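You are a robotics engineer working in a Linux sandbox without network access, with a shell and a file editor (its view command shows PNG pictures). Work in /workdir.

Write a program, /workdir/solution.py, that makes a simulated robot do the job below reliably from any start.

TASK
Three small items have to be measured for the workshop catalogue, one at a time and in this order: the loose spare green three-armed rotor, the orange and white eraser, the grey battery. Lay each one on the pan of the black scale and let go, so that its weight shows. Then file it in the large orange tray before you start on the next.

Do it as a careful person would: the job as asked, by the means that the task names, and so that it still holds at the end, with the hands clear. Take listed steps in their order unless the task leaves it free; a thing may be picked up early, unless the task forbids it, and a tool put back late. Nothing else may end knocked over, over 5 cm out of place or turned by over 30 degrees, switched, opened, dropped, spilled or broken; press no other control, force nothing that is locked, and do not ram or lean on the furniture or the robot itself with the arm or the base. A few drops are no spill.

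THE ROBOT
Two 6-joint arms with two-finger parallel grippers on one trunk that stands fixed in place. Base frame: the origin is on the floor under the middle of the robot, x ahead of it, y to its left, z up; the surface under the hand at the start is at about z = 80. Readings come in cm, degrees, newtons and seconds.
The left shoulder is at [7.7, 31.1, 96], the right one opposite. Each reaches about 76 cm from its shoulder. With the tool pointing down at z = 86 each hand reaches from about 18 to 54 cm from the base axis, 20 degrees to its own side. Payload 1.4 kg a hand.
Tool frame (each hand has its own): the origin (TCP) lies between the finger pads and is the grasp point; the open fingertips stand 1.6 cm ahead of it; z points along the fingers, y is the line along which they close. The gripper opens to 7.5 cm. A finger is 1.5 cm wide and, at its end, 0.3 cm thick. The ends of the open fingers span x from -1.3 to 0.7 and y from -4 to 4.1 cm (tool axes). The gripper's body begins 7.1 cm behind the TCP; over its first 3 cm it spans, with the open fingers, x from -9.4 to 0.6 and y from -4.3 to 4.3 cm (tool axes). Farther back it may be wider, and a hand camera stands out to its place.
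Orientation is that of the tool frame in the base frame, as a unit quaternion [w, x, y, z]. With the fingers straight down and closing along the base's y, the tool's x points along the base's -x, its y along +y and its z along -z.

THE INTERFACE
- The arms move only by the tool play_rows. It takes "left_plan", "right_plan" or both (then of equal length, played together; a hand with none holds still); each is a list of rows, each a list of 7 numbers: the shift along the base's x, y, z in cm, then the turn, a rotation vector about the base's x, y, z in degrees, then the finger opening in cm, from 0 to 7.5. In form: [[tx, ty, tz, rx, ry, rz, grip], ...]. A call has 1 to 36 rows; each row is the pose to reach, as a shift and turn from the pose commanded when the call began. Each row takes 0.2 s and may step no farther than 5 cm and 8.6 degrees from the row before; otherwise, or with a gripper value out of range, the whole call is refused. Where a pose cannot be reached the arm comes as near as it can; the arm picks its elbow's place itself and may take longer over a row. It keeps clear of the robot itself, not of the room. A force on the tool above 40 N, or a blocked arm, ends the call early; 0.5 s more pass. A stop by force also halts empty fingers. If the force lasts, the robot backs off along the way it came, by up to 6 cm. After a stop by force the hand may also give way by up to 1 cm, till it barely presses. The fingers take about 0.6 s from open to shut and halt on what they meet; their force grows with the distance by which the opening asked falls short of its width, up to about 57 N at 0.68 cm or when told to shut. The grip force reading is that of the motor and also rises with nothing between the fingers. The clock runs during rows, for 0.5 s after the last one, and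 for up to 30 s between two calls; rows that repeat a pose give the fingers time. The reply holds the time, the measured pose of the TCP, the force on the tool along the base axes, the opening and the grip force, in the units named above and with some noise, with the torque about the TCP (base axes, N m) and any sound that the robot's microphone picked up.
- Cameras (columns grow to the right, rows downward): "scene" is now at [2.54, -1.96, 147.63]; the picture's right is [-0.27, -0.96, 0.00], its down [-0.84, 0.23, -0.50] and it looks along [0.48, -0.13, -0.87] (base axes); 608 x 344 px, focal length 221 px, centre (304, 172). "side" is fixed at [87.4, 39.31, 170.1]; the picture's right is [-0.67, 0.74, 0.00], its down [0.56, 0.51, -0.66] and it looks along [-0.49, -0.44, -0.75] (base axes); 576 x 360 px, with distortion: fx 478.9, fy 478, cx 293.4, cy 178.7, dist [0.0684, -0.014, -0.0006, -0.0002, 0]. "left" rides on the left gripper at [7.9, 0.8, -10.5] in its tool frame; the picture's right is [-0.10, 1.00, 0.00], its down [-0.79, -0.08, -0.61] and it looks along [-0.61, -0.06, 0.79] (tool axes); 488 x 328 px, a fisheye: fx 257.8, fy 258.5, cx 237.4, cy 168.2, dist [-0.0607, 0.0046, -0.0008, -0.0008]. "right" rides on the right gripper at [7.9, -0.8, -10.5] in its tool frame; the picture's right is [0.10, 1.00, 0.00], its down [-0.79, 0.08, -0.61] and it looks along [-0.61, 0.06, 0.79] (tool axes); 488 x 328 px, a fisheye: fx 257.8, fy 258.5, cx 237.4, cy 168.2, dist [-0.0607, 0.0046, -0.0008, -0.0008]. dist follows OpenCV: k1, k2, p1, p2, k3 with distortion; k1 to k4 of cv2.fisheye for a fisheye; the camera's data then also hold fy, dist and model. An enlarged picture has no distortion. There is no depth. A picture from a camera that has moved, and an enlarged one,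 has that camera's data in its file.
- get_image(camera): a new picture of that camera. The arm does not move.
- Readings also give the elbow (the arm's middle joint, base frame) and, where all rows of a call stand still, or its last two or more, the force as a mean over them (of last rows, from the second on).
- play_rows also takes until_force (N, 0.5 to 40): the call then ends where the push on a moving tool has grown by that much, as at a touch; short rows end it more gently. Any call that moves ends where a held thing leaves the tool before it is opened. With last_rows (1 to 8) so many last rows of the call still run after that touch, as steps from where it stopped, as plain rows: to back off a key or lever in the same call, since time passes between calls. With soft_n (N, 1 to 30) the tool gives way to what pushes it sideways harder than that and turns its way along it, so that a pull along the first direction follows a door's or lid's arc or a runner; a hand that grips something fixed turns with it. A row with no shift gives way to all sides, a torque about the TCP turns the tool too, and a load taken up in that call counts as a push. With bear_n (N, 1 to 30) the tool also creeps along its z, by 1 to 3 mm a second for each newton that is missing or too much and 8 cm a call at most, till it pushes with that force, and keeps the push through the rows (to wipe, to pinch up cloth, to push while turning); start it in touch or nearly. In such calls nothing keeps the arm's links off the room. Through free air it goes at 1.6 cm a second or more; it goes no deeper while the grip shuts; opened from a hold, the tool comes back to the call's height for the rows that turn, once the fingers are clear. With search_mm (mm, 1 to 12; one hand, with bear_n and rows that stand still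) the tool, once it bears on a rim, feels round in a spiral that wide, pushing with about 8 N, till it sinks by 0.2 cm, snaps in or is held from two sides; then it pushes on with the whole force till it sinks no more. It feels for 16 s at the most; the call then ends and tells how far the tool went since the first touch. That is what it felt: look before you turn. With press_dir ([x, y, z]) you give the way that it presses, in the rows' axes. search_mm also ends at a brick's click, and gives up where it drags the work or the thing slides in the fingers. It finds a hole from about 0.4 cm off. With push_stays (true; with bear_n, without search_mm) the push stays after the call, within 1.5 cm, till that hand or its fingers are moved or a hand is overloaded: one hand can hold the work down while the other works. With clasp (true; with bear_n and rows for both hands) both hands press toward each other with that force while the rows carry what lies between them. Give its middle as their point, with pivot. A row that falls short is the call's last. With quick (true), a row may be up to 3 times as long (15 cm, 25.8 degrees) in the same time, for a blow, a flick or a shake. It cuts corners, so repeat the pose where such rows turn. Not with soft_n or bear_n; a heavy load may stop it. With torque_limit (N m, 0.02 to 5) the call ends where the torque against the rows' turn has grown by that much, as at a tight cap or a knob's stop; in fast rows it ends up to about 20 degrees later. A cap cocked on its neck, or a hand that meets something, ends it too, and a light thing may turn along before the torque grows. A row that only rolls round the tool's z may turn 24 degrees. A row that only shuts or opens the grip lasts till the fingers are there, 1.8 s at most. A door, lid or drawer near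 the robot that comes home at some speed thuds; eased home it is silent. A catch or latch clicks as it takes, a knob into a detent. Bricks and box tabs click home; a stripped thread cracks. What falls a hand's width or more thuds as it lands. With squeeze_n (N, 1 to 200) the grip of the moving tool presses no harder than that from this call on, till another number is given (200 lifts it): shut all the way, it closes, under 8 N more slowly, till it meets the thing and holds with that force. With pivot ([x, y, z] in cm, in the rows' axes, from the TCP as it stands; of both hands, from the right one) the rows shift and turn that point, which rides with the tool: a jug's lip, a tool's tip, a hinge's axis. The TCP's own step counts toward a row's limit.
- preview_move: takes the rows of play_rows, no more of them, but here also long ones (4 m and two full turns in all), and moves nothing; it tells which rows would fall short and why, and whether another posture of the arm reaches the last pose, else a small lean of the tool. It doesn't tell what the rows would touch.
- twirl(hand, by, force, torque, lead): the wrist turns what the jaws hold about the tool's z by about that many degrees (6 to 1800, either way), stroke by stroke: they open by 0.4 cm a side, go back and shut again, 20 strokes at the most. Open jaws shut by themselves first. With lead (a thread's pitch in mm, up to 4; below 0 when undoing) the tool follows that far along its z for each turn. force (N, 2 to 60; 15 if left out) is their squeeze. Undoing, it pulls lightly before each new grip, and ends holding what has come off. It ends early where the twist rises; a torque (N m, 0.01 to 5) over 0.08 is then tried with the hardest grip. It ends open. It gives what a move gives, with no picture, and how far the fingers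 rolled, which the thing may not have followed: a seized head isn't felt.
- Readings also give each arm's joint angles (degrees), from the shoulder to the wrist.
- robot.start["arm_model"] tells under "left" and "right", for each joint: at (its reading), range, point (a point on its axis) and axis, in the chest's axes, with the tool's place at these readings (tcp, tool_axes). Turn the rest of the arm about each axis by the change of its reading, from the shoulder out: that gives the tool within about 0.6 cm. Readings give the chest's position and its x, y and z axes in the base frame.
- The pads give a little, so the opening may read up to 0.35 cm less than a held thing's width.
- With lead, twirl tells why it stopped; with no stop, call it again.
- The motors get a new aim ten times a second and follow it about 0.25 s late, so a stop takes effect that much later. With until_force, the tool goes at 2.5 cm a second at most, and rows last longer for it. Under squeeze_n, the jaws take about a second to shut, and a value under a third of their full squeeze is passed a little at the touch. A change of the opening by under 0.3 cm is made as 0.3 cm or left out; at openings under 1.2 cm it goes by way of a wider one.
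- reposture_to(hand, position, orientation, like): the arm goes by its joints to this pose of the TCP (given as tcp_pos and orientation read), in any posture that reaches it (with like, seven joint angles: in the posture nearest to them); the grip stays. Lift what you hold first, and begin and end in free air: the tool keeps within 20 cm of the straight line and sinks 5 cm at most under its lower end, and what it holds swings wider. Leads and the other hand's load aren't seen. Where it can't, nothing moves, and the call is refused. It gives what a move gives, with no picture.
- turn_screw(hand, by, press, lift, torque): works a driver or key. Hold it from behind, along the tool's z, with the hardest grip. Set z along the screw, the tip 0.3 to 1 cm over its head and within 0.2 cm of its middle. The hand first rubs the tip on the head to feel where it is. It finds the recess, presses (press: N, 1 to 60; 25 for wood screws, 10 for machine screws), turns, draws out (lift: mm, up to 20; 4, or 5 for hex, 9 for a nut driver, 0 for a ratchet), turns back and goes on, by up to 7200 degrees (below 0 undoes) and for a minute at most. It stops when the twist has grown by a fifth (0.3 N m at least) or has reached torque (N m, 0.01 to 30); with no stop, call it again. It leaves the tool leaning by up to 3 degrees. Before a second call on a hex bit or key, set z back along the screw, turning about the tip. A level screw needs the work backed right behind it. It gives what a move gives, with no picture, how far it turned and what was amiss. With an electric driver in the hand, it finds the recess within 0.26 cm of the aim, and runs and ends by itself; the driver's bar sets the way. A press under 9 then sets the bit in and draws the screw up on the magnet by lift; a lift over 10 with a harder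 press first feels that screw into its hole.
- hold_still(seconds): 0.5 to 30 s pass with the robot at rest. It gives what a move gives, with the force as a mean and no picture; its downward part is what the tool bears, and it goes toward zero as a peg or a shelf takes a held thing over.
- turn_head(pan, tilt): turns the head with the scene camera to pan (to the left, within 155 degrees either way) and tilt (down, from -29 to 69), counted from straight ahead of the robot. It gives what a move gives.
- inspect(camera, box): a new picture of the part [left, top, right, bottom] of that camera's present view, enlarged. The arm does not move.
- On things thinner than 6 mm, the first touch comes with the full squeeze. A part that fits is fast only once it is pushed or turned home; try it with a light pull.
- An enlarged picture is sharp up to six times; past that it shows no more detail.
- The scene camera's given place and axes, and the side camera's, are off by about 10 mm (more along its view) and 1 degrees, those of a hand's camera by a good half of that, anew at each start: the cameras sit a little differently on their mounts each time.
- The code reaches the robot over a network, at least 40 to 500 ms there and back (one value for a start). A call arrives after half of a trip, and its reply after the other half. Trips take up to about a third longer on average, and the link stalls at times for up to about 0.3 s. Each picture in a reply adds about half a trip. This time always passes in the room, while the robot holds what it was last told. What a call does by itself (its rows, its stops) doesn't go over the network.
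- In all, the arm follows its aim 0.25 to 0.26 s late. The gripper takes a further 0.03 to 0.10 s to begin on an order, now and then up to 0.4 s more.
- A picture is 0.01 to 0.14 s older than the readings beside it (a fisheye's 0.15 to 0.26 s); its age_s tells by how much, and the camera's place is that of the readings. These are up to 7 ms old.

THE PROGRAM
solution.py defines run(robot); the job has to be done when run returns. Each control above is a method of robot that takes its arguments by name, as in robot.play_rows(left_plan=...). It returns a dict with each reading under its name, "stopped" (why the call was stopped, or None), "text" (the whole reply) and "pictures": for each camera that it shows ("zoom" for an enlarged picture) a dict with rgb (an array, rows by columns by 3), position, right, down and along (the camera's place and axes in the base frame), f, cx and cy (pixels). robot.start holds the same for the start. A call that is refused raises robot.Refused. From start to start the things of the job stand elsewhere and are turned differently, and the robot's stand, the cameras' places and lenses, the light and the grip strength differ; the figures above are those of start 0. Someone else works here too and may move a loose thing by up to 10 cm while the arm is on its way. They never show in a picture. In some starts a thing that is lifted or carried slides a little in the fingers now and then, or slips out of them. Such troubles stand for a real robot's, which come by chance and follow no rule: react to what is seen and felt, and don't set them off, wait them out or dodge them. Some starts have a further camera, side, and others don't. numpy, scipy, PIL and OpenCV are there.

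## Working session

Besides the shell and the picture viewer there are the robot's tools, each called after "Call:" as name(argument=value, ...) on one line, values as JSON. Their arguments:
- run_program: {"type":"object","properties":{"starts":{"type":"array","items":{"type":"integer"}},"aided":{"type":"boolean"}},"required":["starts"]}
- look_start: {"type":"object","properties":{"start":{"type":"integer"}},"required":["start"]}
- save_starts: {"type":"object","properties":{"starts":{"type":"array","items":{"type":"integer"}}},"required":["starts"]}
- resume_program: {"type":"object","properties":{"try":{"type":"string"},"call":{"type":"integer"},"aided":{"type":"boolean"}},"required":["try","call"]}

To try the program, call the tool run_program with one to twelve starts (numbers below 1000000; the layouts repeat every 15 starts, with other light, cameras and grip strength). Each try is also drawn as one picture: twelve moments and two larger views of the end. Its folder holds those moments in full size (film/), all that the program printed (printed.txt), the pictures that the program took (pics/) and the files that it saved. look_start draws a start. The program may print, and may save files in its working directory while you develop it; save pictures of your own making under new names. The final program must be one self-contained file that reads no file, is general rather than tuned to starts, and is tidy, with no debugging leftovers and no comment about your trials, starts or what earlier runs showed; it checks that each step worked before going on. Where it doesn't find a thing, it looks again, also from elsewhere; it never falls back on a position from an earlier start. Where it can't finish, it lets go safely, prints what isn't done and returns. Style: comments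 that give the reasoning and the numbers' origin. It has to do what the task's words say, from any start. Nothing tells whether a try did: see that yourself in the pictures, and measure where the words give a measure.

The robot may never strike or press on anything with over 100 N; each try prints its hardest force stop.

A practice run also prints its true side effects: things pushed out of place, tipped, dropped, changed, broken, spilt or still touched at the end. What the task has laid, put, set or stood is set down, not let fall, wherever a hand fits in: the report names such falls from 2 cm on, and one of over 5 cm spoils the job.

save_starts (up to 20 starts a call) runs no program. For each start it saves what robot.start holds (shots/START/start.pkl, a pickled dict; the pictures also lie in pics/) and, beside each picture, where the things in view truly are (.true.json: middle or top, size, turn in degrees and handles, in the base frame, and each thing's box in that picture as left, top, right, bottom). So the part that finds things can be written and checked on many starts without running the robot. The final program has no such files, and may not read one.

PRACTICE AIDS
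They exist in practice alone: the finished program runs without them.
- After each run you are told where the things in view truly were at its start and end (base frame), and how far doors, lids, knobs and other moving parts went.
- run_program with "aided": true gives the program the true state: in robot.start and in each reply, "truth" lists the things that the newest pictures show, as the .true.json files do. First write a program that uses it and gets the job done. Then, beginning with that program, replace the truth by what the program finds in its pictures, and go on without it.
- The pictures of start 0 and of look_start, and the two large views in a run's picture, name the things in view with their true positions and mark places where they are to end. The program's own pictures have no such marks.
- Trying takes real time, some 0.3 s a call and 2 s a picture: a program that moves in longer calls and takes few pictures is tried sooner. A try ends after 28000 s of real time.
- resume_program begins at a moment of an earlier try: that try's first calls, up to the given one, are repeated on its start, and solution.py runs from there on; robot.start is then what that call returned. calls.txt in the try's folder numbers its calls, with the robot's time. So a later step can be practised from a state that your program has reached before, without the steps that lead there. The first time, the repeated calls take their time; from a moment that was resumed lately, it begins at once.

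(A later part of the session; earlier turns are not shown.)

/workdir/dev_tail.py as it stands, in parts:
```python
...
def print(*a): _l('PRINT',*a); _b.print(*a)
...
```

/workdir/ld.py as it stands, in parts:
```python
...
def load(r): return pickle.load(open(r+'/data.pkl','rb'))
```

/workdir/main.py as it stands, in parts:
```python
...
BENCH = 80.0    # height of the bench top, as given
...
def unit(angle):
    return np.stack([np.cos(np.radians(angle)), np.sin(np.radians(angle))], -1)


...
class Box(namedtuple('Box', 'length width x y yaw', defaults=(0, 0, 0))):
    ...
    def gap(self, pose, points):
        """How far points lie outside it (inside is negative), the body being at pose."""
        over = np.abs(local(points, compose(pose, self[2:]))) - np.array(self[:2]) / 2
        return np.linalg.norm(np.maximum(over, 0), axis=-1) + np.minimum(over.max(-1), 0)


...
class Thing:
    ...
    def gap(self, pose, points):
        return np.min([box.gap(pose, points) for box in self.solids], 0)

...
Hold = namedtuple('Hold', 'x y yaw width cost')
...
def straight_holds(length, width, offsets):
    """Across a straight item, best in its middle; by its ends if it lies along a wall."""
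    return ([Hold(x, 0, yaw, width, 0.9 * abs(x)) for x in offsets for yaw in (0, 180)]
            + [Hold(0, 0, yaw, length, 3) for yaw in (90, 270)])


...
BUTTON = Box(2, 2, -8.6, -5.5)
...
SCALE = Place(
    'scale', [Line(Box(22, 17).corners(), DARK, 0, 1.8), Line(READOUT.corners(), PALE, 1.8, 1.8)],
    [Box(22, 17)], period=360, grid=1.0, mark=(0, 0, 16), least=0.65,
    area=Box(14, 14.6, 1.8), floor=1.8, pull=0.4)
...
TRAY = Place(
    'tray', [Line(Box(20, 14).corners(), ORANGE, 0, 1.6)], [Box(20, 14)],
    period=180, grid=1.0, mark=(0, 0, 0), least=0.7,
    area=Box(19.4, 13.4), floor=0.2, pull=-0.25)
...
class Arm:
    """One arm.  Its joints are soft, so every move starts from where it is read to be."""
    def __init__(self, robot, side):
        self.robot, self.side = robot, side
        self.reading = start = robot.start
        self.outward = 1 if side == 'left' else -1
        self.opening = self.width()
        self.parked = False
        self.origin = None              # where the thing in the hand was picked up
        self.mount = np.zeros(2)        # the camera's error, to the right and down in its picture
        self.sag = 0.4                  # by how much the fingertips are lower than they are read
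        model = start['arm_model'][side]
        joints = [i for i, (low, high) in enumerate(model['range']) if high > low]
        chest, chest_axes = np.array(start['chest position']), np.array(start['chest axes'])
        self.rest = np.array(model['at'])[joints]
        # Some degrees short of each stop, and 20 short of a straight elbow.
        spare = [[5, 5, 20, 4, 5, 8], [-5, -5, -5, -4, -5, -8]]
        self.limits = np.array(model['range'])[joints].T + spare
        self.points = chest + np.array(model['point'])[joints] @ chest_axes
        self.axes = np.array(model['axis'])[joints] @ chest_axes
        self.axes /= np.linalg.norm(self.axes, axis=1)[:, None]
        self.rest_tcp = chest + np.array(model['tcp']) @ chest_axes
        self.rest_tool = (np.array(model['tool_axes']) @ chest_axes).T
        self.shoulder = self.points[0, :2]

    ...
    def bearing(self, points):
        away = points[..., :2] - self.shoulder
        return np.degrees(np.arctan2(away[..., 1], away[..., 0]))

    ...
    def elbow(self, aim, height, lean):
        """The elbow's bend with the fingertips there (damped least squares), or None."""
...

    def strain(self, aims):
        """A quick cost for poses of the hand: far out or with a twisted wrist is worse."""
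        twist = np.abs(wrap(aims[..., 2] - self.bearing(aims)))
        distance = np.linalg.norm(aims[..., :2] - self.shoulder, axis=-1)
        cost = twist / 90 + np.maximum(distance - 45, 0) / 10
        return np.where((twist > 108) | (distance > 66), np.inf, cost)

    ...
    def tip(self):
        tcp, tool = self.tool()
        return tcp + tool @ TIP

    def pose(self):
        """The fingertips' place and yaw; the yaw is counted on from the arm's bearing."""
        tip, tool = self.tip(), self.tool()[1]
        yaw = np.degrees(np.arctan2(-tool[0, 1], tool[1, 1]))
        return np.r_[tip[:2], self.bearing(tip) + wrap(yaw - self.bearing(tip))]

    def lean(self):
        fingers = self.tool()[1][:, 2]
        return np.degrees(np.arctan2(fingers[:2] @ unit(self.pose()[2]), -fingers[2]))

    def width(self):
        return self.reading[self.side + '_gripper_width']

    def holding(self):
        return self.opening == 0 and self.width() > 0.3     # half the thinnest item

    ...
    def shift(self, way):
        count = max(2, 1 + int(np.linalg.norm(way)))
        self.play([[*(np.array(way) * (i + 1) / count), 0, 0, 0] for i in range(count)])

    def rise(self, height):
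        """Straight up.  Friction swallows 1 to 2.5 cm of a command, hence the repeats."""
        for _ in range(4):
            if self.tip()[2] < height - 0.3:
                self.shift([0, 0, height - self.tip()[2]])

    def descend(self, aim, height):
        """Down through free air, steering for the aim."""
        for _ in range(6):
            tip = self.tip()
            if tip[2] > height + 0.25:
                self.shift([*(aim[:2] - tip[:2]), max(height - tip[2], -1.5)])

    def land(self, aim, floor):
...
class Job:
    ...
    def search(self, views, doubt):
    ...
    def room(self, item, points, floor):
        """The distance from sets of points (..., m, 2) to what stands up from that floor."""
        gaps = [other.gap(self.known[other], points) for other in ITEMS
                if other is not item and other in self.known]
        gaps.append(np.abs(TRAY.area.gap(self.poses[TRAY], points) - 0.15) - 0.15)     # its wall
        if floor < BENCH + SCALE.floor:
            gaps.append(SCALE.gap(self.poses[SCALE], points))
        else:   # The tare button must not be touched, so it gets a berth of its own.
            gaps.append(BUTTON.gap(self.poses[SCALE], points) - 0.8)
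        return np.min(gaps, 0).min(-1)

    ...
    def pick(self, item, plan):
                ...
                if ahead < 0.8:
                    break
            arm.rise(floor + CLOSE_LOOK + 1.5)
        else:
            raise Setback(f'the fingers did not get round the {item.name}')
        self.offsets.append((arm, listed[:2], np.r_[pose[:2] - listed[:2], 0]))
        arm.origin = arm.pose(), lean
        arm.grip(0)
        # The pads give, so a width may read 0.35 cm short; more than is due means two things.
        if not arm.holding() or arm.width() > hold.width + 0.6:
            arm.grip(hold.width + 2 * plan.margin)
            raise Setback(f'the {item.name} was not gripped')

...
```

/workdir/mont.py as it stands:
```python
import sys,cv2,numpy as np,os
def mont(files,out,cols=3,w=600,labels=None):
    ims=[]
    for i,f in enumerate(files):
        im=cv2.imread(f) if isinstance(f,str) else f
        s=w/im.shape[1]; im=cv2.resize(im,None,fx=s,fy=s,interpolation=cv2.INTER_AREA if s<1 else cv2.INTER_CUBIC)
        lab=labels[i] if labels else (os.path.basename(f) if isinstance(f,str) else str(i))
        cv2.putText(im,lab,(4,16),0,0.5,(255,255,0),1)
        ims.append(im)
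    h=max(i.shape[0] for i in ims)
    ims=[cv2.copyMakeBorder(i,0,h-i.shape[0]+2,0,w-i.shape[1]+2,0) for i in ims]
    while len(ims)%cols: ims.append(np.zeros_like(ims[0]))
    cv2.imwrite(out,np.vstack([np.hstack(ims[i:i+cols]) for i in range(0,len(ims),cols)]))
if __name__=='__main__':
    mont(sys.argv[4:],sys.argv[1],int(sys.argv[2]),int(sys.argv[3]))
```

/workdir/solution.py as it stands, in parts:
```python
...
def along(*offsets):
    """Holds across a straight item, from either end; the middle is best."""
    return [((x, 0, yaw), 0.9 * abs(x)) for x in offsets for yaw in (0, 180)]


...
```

```bash
cd /workdir && python3 - <<'EOF'
import pickle,numpy as np,glob
out=[]
for f in sorted(glob.glob('runs/00[89]_*/trace.pkl')+glob.glob('runs/01[0-6]_*/trace.pkl')):
    T=pickle.load(open(f,'rb'))
    m=min((x[s+'_joint angles'][3],s,round(x['time']),x[s+'_tcp_pos'][2]) for k,x in T for s in ('left','right'))
    out.append((m,f[5:-10]))
for o in sorted(out)[:16]: print(o)
EOF
awk '$1>715 && $1<1030' runs/016_start1003/log.txt | grep -v "eraser \[\|rotor \[" | cut -c1-170 | head -40
```

```text
((15.4, 'right', 1310, 90.44), '016_start1003')
((17.8, 'left', 560, 85.69), '012_start52')
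((18.3, 'right', 157, 88.71), '016_start1000')
((31.8, 'left', 223, 88.65), '009_start20')
((35.3, 'right', 1375, 92.62), '016_start1009')
((36.7, 'left', 82, 88.98), '009_start16')
((38.0, 'left', 300, 88.35), '015_start1006')
((38.6, 'right', 348, 92.82), '008_start10')
((38.6, 'right', 792, 88.36), '015_start1000')
((38.9, 'right', 226, 90.47), '011_start45')
((39.3, 'left', 317, 88.96), '010_start31')
((39.9, 'right', 318, 92.36), '008_start4')
((40.7, 'right', 335, 92.13), '008_start12')
((41.6, 'left', 582, 89.08), '010_start44')
((41.8, 'right', 108, 87.7), '010_start37')
((42.0, 'right', 319, 92.42), '008_start7')
 716.8    grip 0.0 -> 0.0 z 87.34
 716.8 DROP battery scale [1.83, -8.68]
 716.8 PRINT Looking again: simulated drop.
 720.4 search 6.2s call 411 {'scale': 1.0, 'tray': 1.16, 'rotor': 1.18, 'eraser': 0.99, 'battery': 1.11}
 720.4        battery [39.08, -17.46, 1.22] vs known [-0.41, -8.43, -2.41] true [39.4, -17.5, 80.5, -178.0, 23.0]
 720.4 PLAN 0.1s battery tray cost 4.94 right lean 15 hold [0.0, 0.0, 0.0, 1.0, 0.0] margin 1.4 spot [41.69, -25.66, 0.0] local [2.0, 2.0, -90.44]
 733.6    find battery right #81 1.17 [39.72, -17.14, 1.23] d [0.39, -0.04, 0.01]
 737.7    find battery right #82 1.18 [39.57, -17.23, 1.38] d [-0.15, -0.1, 0.15]
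 751.1    landed [-0.0, 0.01, 0.49] z 0.36 elbow 113.9
 751.1    find battery right #83 1.13 [39.65, -17.29, 2.22] d [0.08, -0.06, 0.84]
 758.2    grip 0.0 -> 1.16 z 80.39
 758.2    picked offset [0.57, 0.17, 0.0] sag 0.36 tip [39.67, -17.32, 80.39] true [39.4, -17.3, 80.6, -179.0, 113.0]
 766.3    find tray scene #84 0.77 [48.63, -38.25, 90.19] d [4.93, -10.6, -0.26]
 772.5    find tray scene #85 0.71 [52.91, -48.68, 90.31] d [4.27, -10.43, 0.12]
 778.8    find tray scene #86 0.47 [46.77, -56.18, 115.31] d [-6.13, -7.5, 25.0]
 794.0    landed [-0.29, -0.08, 0.16] z 0.33 elbow 71.8
 799.1    grip 2.76 -> 2.76 z 80.64
 805.4 search 7.5s call 461 {'scale': 1.0, 'tray': 1.06, 'rotor': 1.06, 'eraser': 0.87, 'battery': 1.13}
 805.4        battery [50.17, -45.48, 149.4] vs known [-0.73, 1.21, -0.6] true [51.4, -46.0, 80.5, 150.0, 113.0]
 805.4 PLAN 0.4s battery tray cost 3.81 right lean 15 hold [0.9, 0.0, 180.0, 1.0, 0.81] margin 1.4 spot [48.11, -53.63, 150.0] local [2.0, 2.0, 91.96]
 819.8    find battery right #90 1.14 [52.11, -46.23, 151.04] d [1.37, -0.93, 1.63]
 823.6    find battery right #91 1.13 [51.99, -46.43, 150.53] d [-0.12, -0.2, -0.51]
 837.0    landed [-0.04, -0.01, -0.32] z 0.44 elbow 73.6
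 837.0    find battery right #92 1.04 [51.84, -46.36, 150.47] d [-0.15, 0.07, -0.06]
 844.2    grip 0.0 -> 1.16 z 80.47
 844.2    picked offset [1.67, -0.89, 0.0] sag 0.44 tip [51.27, -46.1, 80.47] true [51.5, -45.9, 80.5, 151.0, 158.0]
 853.0    find tray scene #93 0.49 [55.25, -63.16, 133.68] d [6.5, -6.77, 75.64]
 867.2    landed [-0.23, 0.02, -0.02] z 0.47 elbow 69.3
 873.6    grip 2.72 -> 2.72 z 80.96
 880.1 search 7.8s call 503 {'scale': 1.0, 'tray': 0.91, 'rotor': 1.12, 'eraser': 0.94, 'battery': 1.1}
 880.1        battery [47.68, -52.74, 148.53] vs known [-0.43, 0.89, -1.47] true [49.0, -53.6, 80.5, 151.0, 157.0]
 880.1 PLAN 0.5s battery tray cost 9.28 right lean 15 hold [0.9, 0.0, 180.0, 1.0, 0.81] margin 1.4 spot [45.35, -61.47, 165.0] local [2.0, 2.0, 105.56]
 894.8    find battery right #97 1.16 [49.73, -53.93, 150.72] d [0.38, -0.3, 2.18]
 898.6    find battery right #98 1.15 [49.69, -53.89, 151.06] d [-0.04, 0.04, 0.34]
 910.6    landed [-0.15, 0.02, 0.79] z 0.6 elbow 69.4
 910.6    find battery right #99 1.11 [49.44, -53.89, 150.91] d [-0.25, -0.0, -0.14]
 917.8    grip 0.0 -> 1.16 z 80.59
 917.8    picked offset [1.76, -1.15, 0.0] sag 0.6 tip [48.97, -53.54, 80.59] true [49.3, -53.3, 80.6, 151.0, 69.0]
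 926.4    find tray scene #100 0.35 [52.74, -62.99, 36.75] d [6.69, 1.21, -22.69]
 942.9    landed [-0.41, 0.26, -0.11] z 0.61 elbow 52.0
```

```bash
cd /workdir && python3 - <<'EOF'
import pickle,numpy as np
for r,a,b in (('012_start52',548,572),('009_start20',215,228)):
    print(r)
    for k,x in pickle.load(open('runs/%s/trace.pkl'%r,'rb')):
        if a<x['time']<b:
            s='left' if 'left_plan' in k else 'right'
            print(round(x['time'],1),s[0],len(k[s+'_plan']),np.round(k[s+'_plan'][-1],1).tolist(),x[s+'_tcp_pos'],'F',x[s+'_wrist_force'],'elbow',x[s+'_joint angles'][3])
EOF
awk '$1>545 && $1<565' runs/012_start52/log.txt | cut -c1-150;  grep PLAN runs/009_start20/log.txt | sed -n 3p; awk '$1>60 && $1<137' runs/016_start1000/log.txt | grep -v "eraser \[\|battery \[" | cut -c1-150
```

```text
012_start52
548.2 l 3 [0.0, 0.0, 0.0, 0.0, 0.0, 0.0, 0.0] [34.85, 18.08, 81.68] F [-0.6, -1.0, 1.6] elbow 125.0
549.8 l 4 [0.0, 0.0, 4.0, 0.0, 0.0, 0.0, 0.0] [34.4, 18.3, 85.01] F [3.5, -0.9, -2.6] elbow 121.4
551.1 l 2 [0.0, 0.0, 0.7, 0.0, 0.0, 0.0, 0.0] [34.44, 18.23, 85.62] F [1.1, 0.1, -2.5] elbow 120.4
553.1 l 5 [5.2, -7.5, 0.1, -0.9, -0.3, -4.9, 0.0] [39.84, 10.7, 86.39] F [-6.3, 4.1, -1.1] elbow 99.3
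555.0 l 5 [4.5, -6.8, -0.7, 0.6, 0.1, -4.6, 0.0] [44.57, 3.93, 85.81] F [-7.8, 4.8, -1.0] elbow 72.3
556.9 l 5 [3.6, -5.7, -0.1, 0.1, -0.0, -3.9, 0.0] [48.29, -1.74, 85.82] F [-8.9, 7.6, -0.3] elbow 30.9
558.2 l 2 [0.6, -1.1, -0.1, -0.2, 0.3, -0.7, 0.0] [48.63, -2.23, 85.69] F [-2.1, 2.9, 0.7] elbow 19.8
559.5 l 2 [0.3, -0.6, -0.0, -0.0, 0.3, -0.6, 0.0] [48.68, -2.45, 85.69] F [-2.2, 1.7, 1.0] elbow 17.8
562.2 l 4 [-1.9, 3.8, -0.0, 0.3, 0.4, 12.9, 0.0] [46.26, 0.97, 84.49] F [9.6, -7.6, 0.0] elbow 54.1
563.5 l 2 [0.5, 0.4, 1.2, -0.6, -1.4, 1.0, 0.0] [46.67, 1.39, 85.32] F [-4.5, 2.8, -3.7] elbow 54.6
565.9 l 2 [0.0, 0.0, -0.4, 0.0, 0.0, 0.0, 0.0] [46.84, 1.4, 85.33] F [4.8, -3.9, 0.2] elbow 54.6
567.2 l 2 [0.0, 0.0, -0.4, 0.0, 0.0, 0.0, 0.0] [46.88, 1.37, 85.03] F [4.2, -4.0, 0.4] elbow 55.3
568.4 l 2 [-0.0, -0.1, -0.4, 0.0, 0.0, 0.0, 0.0] [46.9, 1.33, 84.83] F [3.3, -1.3, -0.8] elbow 55.8
569.7 l 2 [0.0, 0.0, -0.4, 0.0, 0.0, 0.0, 0.0] [46.98, 1.31, 84.57] F [6.0, -3.6, 1.1] elbow 56.5
571.0 l 2 [-0.0, -0.1, -0.4, 0.0, 0.0, 0.0, 0.0] [46.96, 1.28, 84.23] F [2.9, -1.6, -0.4] elbow 57.2
009_start20
216.1 l 2 [0.0, 0.0, -0.4, 0.0, 0.0, 0.0, 0.0] [47.65, -0.45, 84.24] F [1.4, -0.7, 0.7] elbow 42.8
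217.2 l 2 [0.0, 0.0, -0.4, 0.0, 0.0, 0.0, 0.0] [47.78, -0.54, 84.15] F [1.6, -1.3, 0.5] elbow 43.7
218.3 l 2 [0.0, 0.0, -0.4, 0.0, 0.0, 0.0, 0.0] [47.93, -0.66, 84.14] F [6.2, -4.8, 2.2] elbow 44.6
219.6 l 2 [0.0, 0.0, 1.1, 0.0, 0.0, 0.0, 0.0] [47.67, -0.53, 84.81] F [4.3, -2.8, -0.9] elbow 43.2
221.1 l 3 [0.0, 0.0, 0.0, 0.0, 0.0, 0.0, 3.8] [47.71, -0.49, 84.96] F [-4.0, 2.7, -1.1] elbow 42.7
222.6 l 4 [0.0, 0.0, 3.6, 0.0, 0.0, 0.0, 3.8] [47.72, -0.51, 88.65] F [-11.5, 8.8, -2.1] elbow 31.8
226.5 l 16 [-22.2, 52.3, 8.9, 0.0, 0.2, 19.7, 3.8] [25.42, 51.83, 97.08] F [-2.1, -3.9, -2.4] elbow 105.5
 548.2    grip 0.0 -> 0.9 z 80.16
 548.2    picked offset [0.06, -0.86, 0.0] sag 0.16 tip [35.37, 18.1, 80.16] true [34.9, 18.0, 80.5, 0.0, 7.0]
 548.2    FAKE scale [45.93, 2.38, 0.6] -> [47.84, -1.54, -12.69]
 559.5    find scale scene #57 1.03 [45.68, 2.38, 0.15] d [-2.16, 3.92, 12.84]
 559.5    has_moved True [45.68, 2.38, 0.15]
 563.5    find scale scene #58 1.05 [45.62, 2.38, 0.31] d [-0.06, 0.0, 0.16]
 563.5    has_moved False [45.68, 2.38, 0.15]
 169.7 PLAN 0.5s eraser scale cost 1.67 left lean 15 hold [0.0, 0.0, 180.0] margin 1.4 spot [48.31, -0.61, 180.0] local [1.8, 0.0, -178.68]
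  64.0    grip 0.0 -> 0.0 z 87.22
  64.0 DROP rotor scale [3.67, 8.96]
  64.0 PRINT Looking again: simulated drop.
  66.9 search 7.3s call 49 {'scale': 1.08, 'tray': 1.18, 'rotor': 1.12, 'eraser': 1.16, 'battery': 1.18}
  66.9        rotor [46.65, 15.52, 74.67] vs known [1.68, 3.0, 20.58] true [44.8, 16.0, 81.0, 10.0, 19.0]
  66.9 PLAN 0.1s rotor scale cost 1.05 left lean 15 hold [2.0, 0.0, 180.0, 0.7, 0.0] margin 1.4 spot [42.92, 3.93, 150.0] local [1.8, -0.0, 150.13]
  80.6    find rotor left #12 0.99 [45.35, 15.33, 57.97] d [-0.84, -1.28, -16.7]
  83.2    find rotor left #13 0.94 [45.31, 15.16, 59.14] d [-0.04, -0.17, 1.17]
  92.1    landed [-0.01, 0.0, 1.33] z 0.21 elbow 83.7
  92.1    find rotor left #14 0.92 [44.63, 15.94, 44.45] d [-0.68, 0.78, -14.69]
  94.9    grip 0.0 -> 0.73 z 80.35
  94.9    picked offset [-2.02, 0.42, 0.0] sag 0.21 tip [46.62, 16.82, 80.35] true [45.0, 16.2, 81.7, 2.0, 16.0]
 104.2    find scale scene #15 0.96 [41.12, 3.96, 0.04] d [-0.0, 0.03, 0.18]
 114.3    landed [-0.49, 0.03, -0.14] z 0.38 elbow 96.8
 118.6    grip 2.3 -> 2.3 z 82.33
 123.5 search 6.7s call 93 {'scale': 1.16, 'tray': 1.18, 'rotor': 1.18, 'eraser': 1.16, 'battery': 1.18}
 123.5        rotor [41.2, 4.43, 34.71] vs known [-1.72, 0.5, 4.71] true [40.5, 4.3, 82.3, 95.0, 0.0]
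 123.5    find display scene #19 1.18 [32.7, 3.94, 0.25] d [0.08, 0.03, 0.06]
 123.5    weight shows True
 123.5 PLAN 0.5s rotor tray cost 1.06 right lean 15 hold [-1.0, -1.73, 420.0, 0.7, 0.0] margin 1.4 spot [49.63, -34.94, 300.0] local [-4.0, -1.0, -138
 136.9    find rotor right #20 1.12 [39.9, 8.31, 33.69] d [0.72, 3.46, -1.02]
 136.9 PRINT Looking again: the rotor is not where it was expected.
```

```bash
cd /workdir && awk '$1>240 && $1<420' runs/016_start1013/log.txt | grep -v "rotor \[\|battery \[\| search " | cut -c1-150 | head -24; python3 - <<'EOF'
import glob,re,numpy as np
W={}
for f in sorted(glob.glob('runs/00[89]_*/log.txt')+glob.glob('runs/01[0-6]_*/log.txt')):
    for l in open(f):
        if 'PLAN' in l: n=l.split()[3]
        m=re.search(r'grip 0.0 -> ([\d.]+)',l)
        if m and float(m[1])>.3: W.setdefault(n,[]).append(float(m[1]))
for n,w in W.items(): w=np.sort(w); print(n,len(w),w[:4],np.median(w),w[-9:])
EOF
python3 t14.py 6 230 016_start1013:eraser:283:345 016_start1009:eraser:455:525
```

```text
 243.4    grip 3.63 -> 3.63 z 84.27
 248.2    grip 0.0 -> 0.0 z 87.49
 248.2 DROP eraser scale [5.5, 8.42]
 248.2 PRINT Looking again: simulated drop.
 251.7        eraser [43.93, 8.05, 171.05] vs known [0.61, -0.03, 1.3] true [43.3, 8.3, 82.4, 171.0, 0.0]
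 251.7 PLAN 0.8s eraser scale cost 19.57 left lean 15 hold [0.0, 0.0, 90.0, 6.2, 3.0] margin 0.65 spot [39.53, -0.63, 180.0] local [1.8, 0.0, -179.47]
 267.6    find eraser left #39 1.18 [43.03, 6.07, 168.79] d [-1.53, -2.11, -2.26]
 270.1    find eraser left #40 1.1 [42.81, 6.05, 169.29] d [-0.23, -0.02, 0.5]
 278.6    landed [-0.03, 0.02, 0.52] z 2.14 elbow 83.1
 278.6    find eraser left #41 1.15 [43.34, 7.69, 168.73] d [0.54, 1.64, -0.56]
 285.4    find eraser left #42 0.97 [43.59, 10.76, 181.66] d [0.24, 3.06, 12.93]
 285.4 PRINT Looking again: the eraser is not where it was expected.
 293.2        eraser [43.49, 10.34, 179.28] vs known [0.54, -0.28, -2.38] true [43.4, 11.3, 81.1, -176.0, 90.0]
 293.2 PLAN 0.7s eraser scale cost 5.83 left lean 15 hold [0.0, 0.0, 90.0, 6.2, 3.0] margin 0.65 spot [39.48, -0.57, 180.0] local [1.8, -0.0, 179.81]
 318.3    find eraser left #49 1.03 [43.54, 10.75, 180.32] d [0.14, 0.67, 1.04]
 320.9    find eraser left #50 1.06 [43.65, 11.18, 182.25] d [0.11, 0.43, 1.93]
 330.3    landed [-0.0, -0.02, 2.74] z 0.33 elbow 91.0
 330.3    find eraser left #51 1.11 [43.55, 10.31, 185.81] d [-0.1, -0.87, 3.56]
 336.5    find eraser left #52 1.06 [43.65, 10.13, 183.49] d [0.1, -0.18, -2.32]
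 346.9    landed [-0.1, -0.25, -2.41] z 0.33 elbow 92.1
 346.9    find eraser left #53 1.09 [43.64, 10.29, 184.87] d [-0.02, 0.16, 1.38]
 349.2    grip 0.0 -> 6.14 z 80.31
 349.2    picked offset [0.88, 0.35, 0.0] sag 0.33 tip [43.71, 10.09, 80.31] true [43.5, 11.3, 81.1, -176.0, 90.0]
 355.7    find scale scene #54 1.03 [37.91, -0.56, 0.6] d [0.23, 0.02, 0.41]
rotor 93 [0.68 0.68 0.68 0.68] 0.7 [0.72 0.72 0.72 0.72 0.73 0.74 0.75 0.84 0.9 ]
eraser 99 [1.3  2.12 2.12 2.12] 2.13 [2.15 2.16 2.16 2.16 2.16 6.12 6.14 6.14 6.16]
battery 83 [0.88 0.89 0.89 0.9 ] 0.92 [0.93 0.93 0.94 0.94 0.94 0.94 1.16 1.16 1.16]
```

View /workdir/v/t.png

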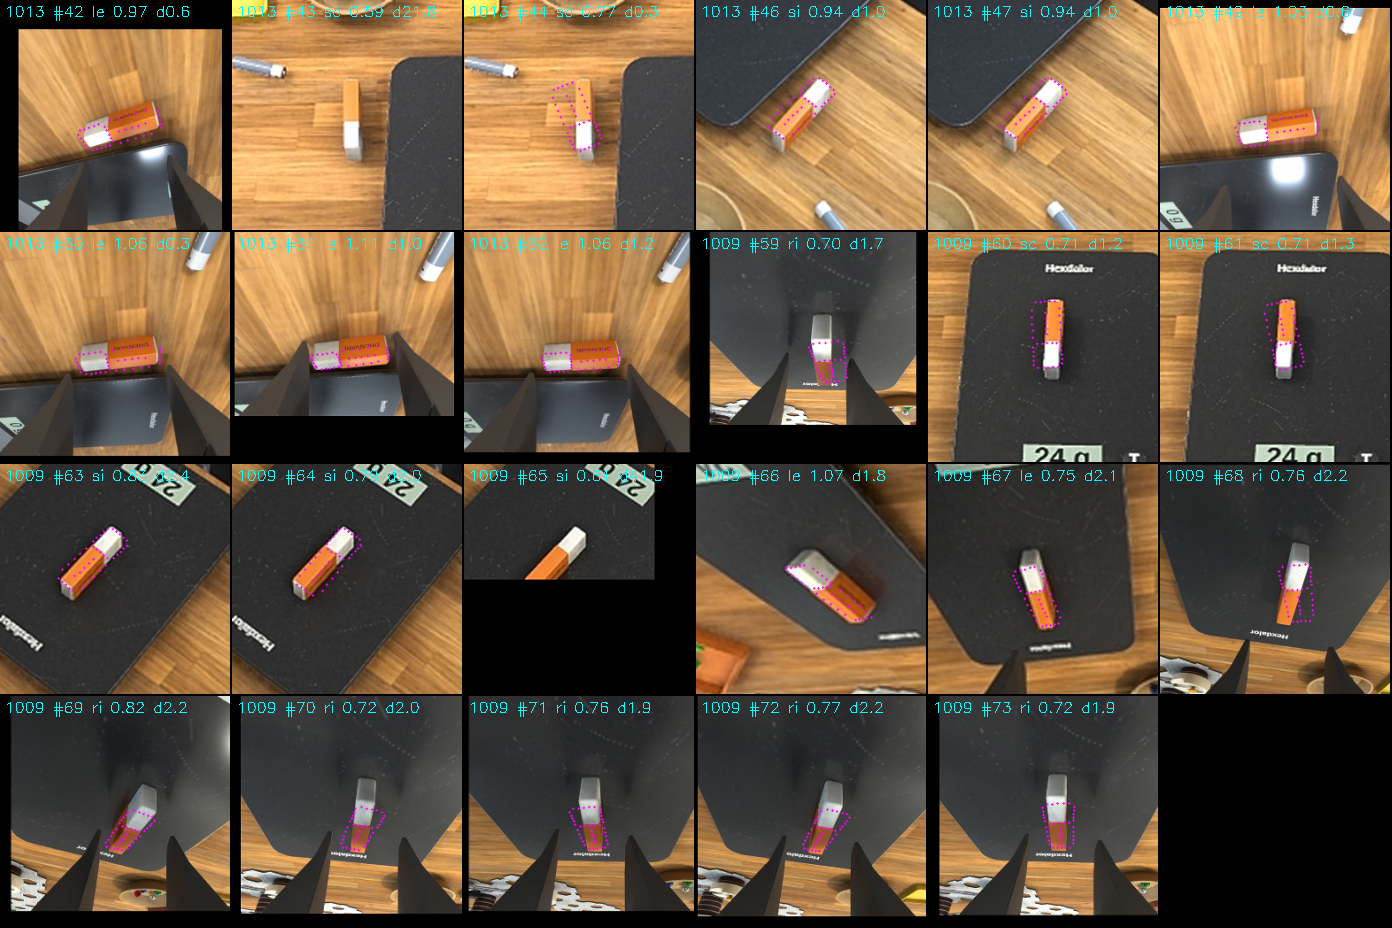

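```bash
cd /workdir && python3 - <<'EOF'
s=open('main.py').read()
def rep(a,b,n=1):
    global s
    assert s.count(a)==n,(a,s.count(a)); s=s.replace(a,b)
rep('''        # Some degrees short of each stop, and 20 short of a straight elbow.
        spare = [[5, 5, 20, 4, 5, 8], [-5, -5, -5, -4, -5, -8]]
''','''        # Some degrees short of each stop, and 35 short of a straight elbow: there the force,
        # which is reckoned from the motors, reads far too high and stops every move.
        spare = [[5, 5, 35, 4, 5, 8], [-5, -5, -5, -4, -5, -8]]
''')
rep('''    def strain(self, aims):
''','''    def drawn_in(self, aim, height, lean):
        """The aim, moved toward the shoulder by as much as it lies out of reach."""
        nearer = (aim - np.r_[back * unit(self.bearing(aim)), 0] for back in np.arange(0, 6, 0.3))
        return next((pose for pose in nearer if self.elbow(pose, height, lean) is not None), aim)

    def strain(self, aims):
''')
rep('''        self.parked = False
        goal = np.r_''','''        self.parked = False
        aim = self.drawn_in(aim, height, lean)
        goal = np.r_''')
rep('''    def rise(self, height):
''','''    def head_for(self, aim, height):
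        """One shift toward there, without turning."""
        self.shift(np.r_[self.drawn_in(aim, height, self.lean())[:2], height] - self.tip())

    def rise(self, height):
''')
rep('''                self.shift([0, 0, height - self.tip()[2]])
''','''                self.head_for(self.pose(), height)
''')
rep('''            tip = self.tip()
            if tip[2] > height + 0.25:
                self.shift([*(aim[:2] - tip[:2]), max(height - tip[2], -1.5)])
''','''            if self.tip()[2] > height + 0.25:
                self.head_for(aim, max(height, self.tip()[2] - 1.5))
''')
rep('''        """The distance from sets of points (..., m, 2) to what stands up from that floor."""
''','''        """The distance from sets of points (..., m, 2) to what stands up from that floor.
        Beyond a wall it is negative: a finger there would take the tray along."""
''')
rep('''        gaps.append(np.abs(TRAY.area.gap(self.poses[TRAY], points) - 0.15) - 0.15)     # its wall
        if floor < BENCH + SCALE.floor:
            gaps.append(SCALE.gap(self.poses[SCALE], points))
        else:   # The tare button must not be touched, so it gets a berth of its own.
            gaps.append(BUTTON.gap(self.poses[SCALE], points) - 0.8)
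''','''        if floor == BENCH:
            gaps += [place.gap(self.poses[place], points) for place in (SCALE, TRAY)]
        elif floor == BENCH + TRAY.floor:
            gaps.append(-TRAY.area.gap(self.poses[TRAY], points))
        else:   # The tare button must not be touched, so it gets a berth of its own.
            gaps.append(BUTTON.gap(self.poses[SCALE], points) - 0.8)
''')
rep('''        # The pads give, so a width may read 0.35 cm short; more than is due means two things.
        if not arm.holding() or arm.width() > hold.width + 0.6:
''','''        # The pads give, so a width reads a little short.  More than is due means that
        # something else is in the grip too, and the tray's wall adds only 0.25 cm.
        if not arm.holding() or arm.width() > hold.width + 0.1:
''')
rep('''    """Across a straight item, best in its middle; by its ends if it lies along a wall."""
''','''    """Across a straight item, best in its middle.  If it lies along a wall, by its ends,
    and a little to the free side since a finger is 1.5 cm wide."""
''')
rep('''            + [Hold(0, 0, yaw, length, 3) for yaw in (90, 270)])
''','''            + [Hold(0, y, yaw, length, 3) for y in (-0.4, 0.4) for yaw in (90, 270)])
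''')
open('main.py','w').write(s)
EOF
awk 'length>100{print FILENAME": "FNR": "$0}' main.py
cat > far_tail.py <<'EOF'

# ======== development: the head camera places everything 3 cm too near each shoulder
_off=Job.offset
def _off2(s,arm,pose):
    o=_off(s,arm,pose)
    if any(e[0] is arm and np.linalg.norm(e[1]-pose[:2])<12 for e in s.offsets): return o
    return o-np.r_[2.5*unit(arm.bearing(pose)),0]
Job.offset=_off2
EOF
cat main.py dev_tail.py far_tail.py > solution.py; python3 -c "import solution"; python3 - <<'EOF'
import pickle,time,numpy as np,main as M
class R: start=pickle.load(open('/workdir/shots/0/start.pkl','rb'))
a=M.Arm(R,'right'); print(a.limits.round())
for aim,h,l in (([42.3,9.0,34],86.5,15),([42.3,9.0,34],84,15),([42.3,9.0,34],88.8,15),([42.3,9.0,34],84,29),([26,-52,-20],96,15),([36,-10,0],95,15),([28,-45,0],94,15),([28,-25,0],94,15),([36,-35,0],95,15)):
    t=time.time(); p=a.drawn_in(np.array(aim,float),h,l); print(aim,h,l,p.round(1),a.elbow(p,h,l),round(time.time()-t,2))
EOF
```

```text
[[-143.  -83.   37.  -84.    7. -110.]
 [ 168.  113.  170.   84.  173.  110.]]
[42.3, 9.0, 34] 86.5 15 [41.5  8.1 34. ] 39.29532999057372 0.01
[42.3, 9.0, 34] 84 15 [42.1  8.8 34. ] 38.55312308696342 0.0
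[42.3, 9.0, 34] 88.8 15 [40.9  7.5 34. ] 39.51981592448816 0.02
[42.3, 9.0, 34] 84 29 [42.3  9.  34. ] 73.95875735511248 0.0
[26, -52, -20] 96 15 [ 26. -52. -20.] 104.1518487632014 0.0
[36, -10, 0] 95 15 [ 36. -10.   0.] 90.16777992872501 0.0
[28, -45, 0] 94 15 [ 28. -45.   0.] 114.66447171411468 0.0
[28, -25, 0] 94 15 [ 28. -25.   0.] 123.05969083836379 0.0
[36, -35, 0] 95 15 [ 36. -35.   0.] 105.43661747637958 0.0
```

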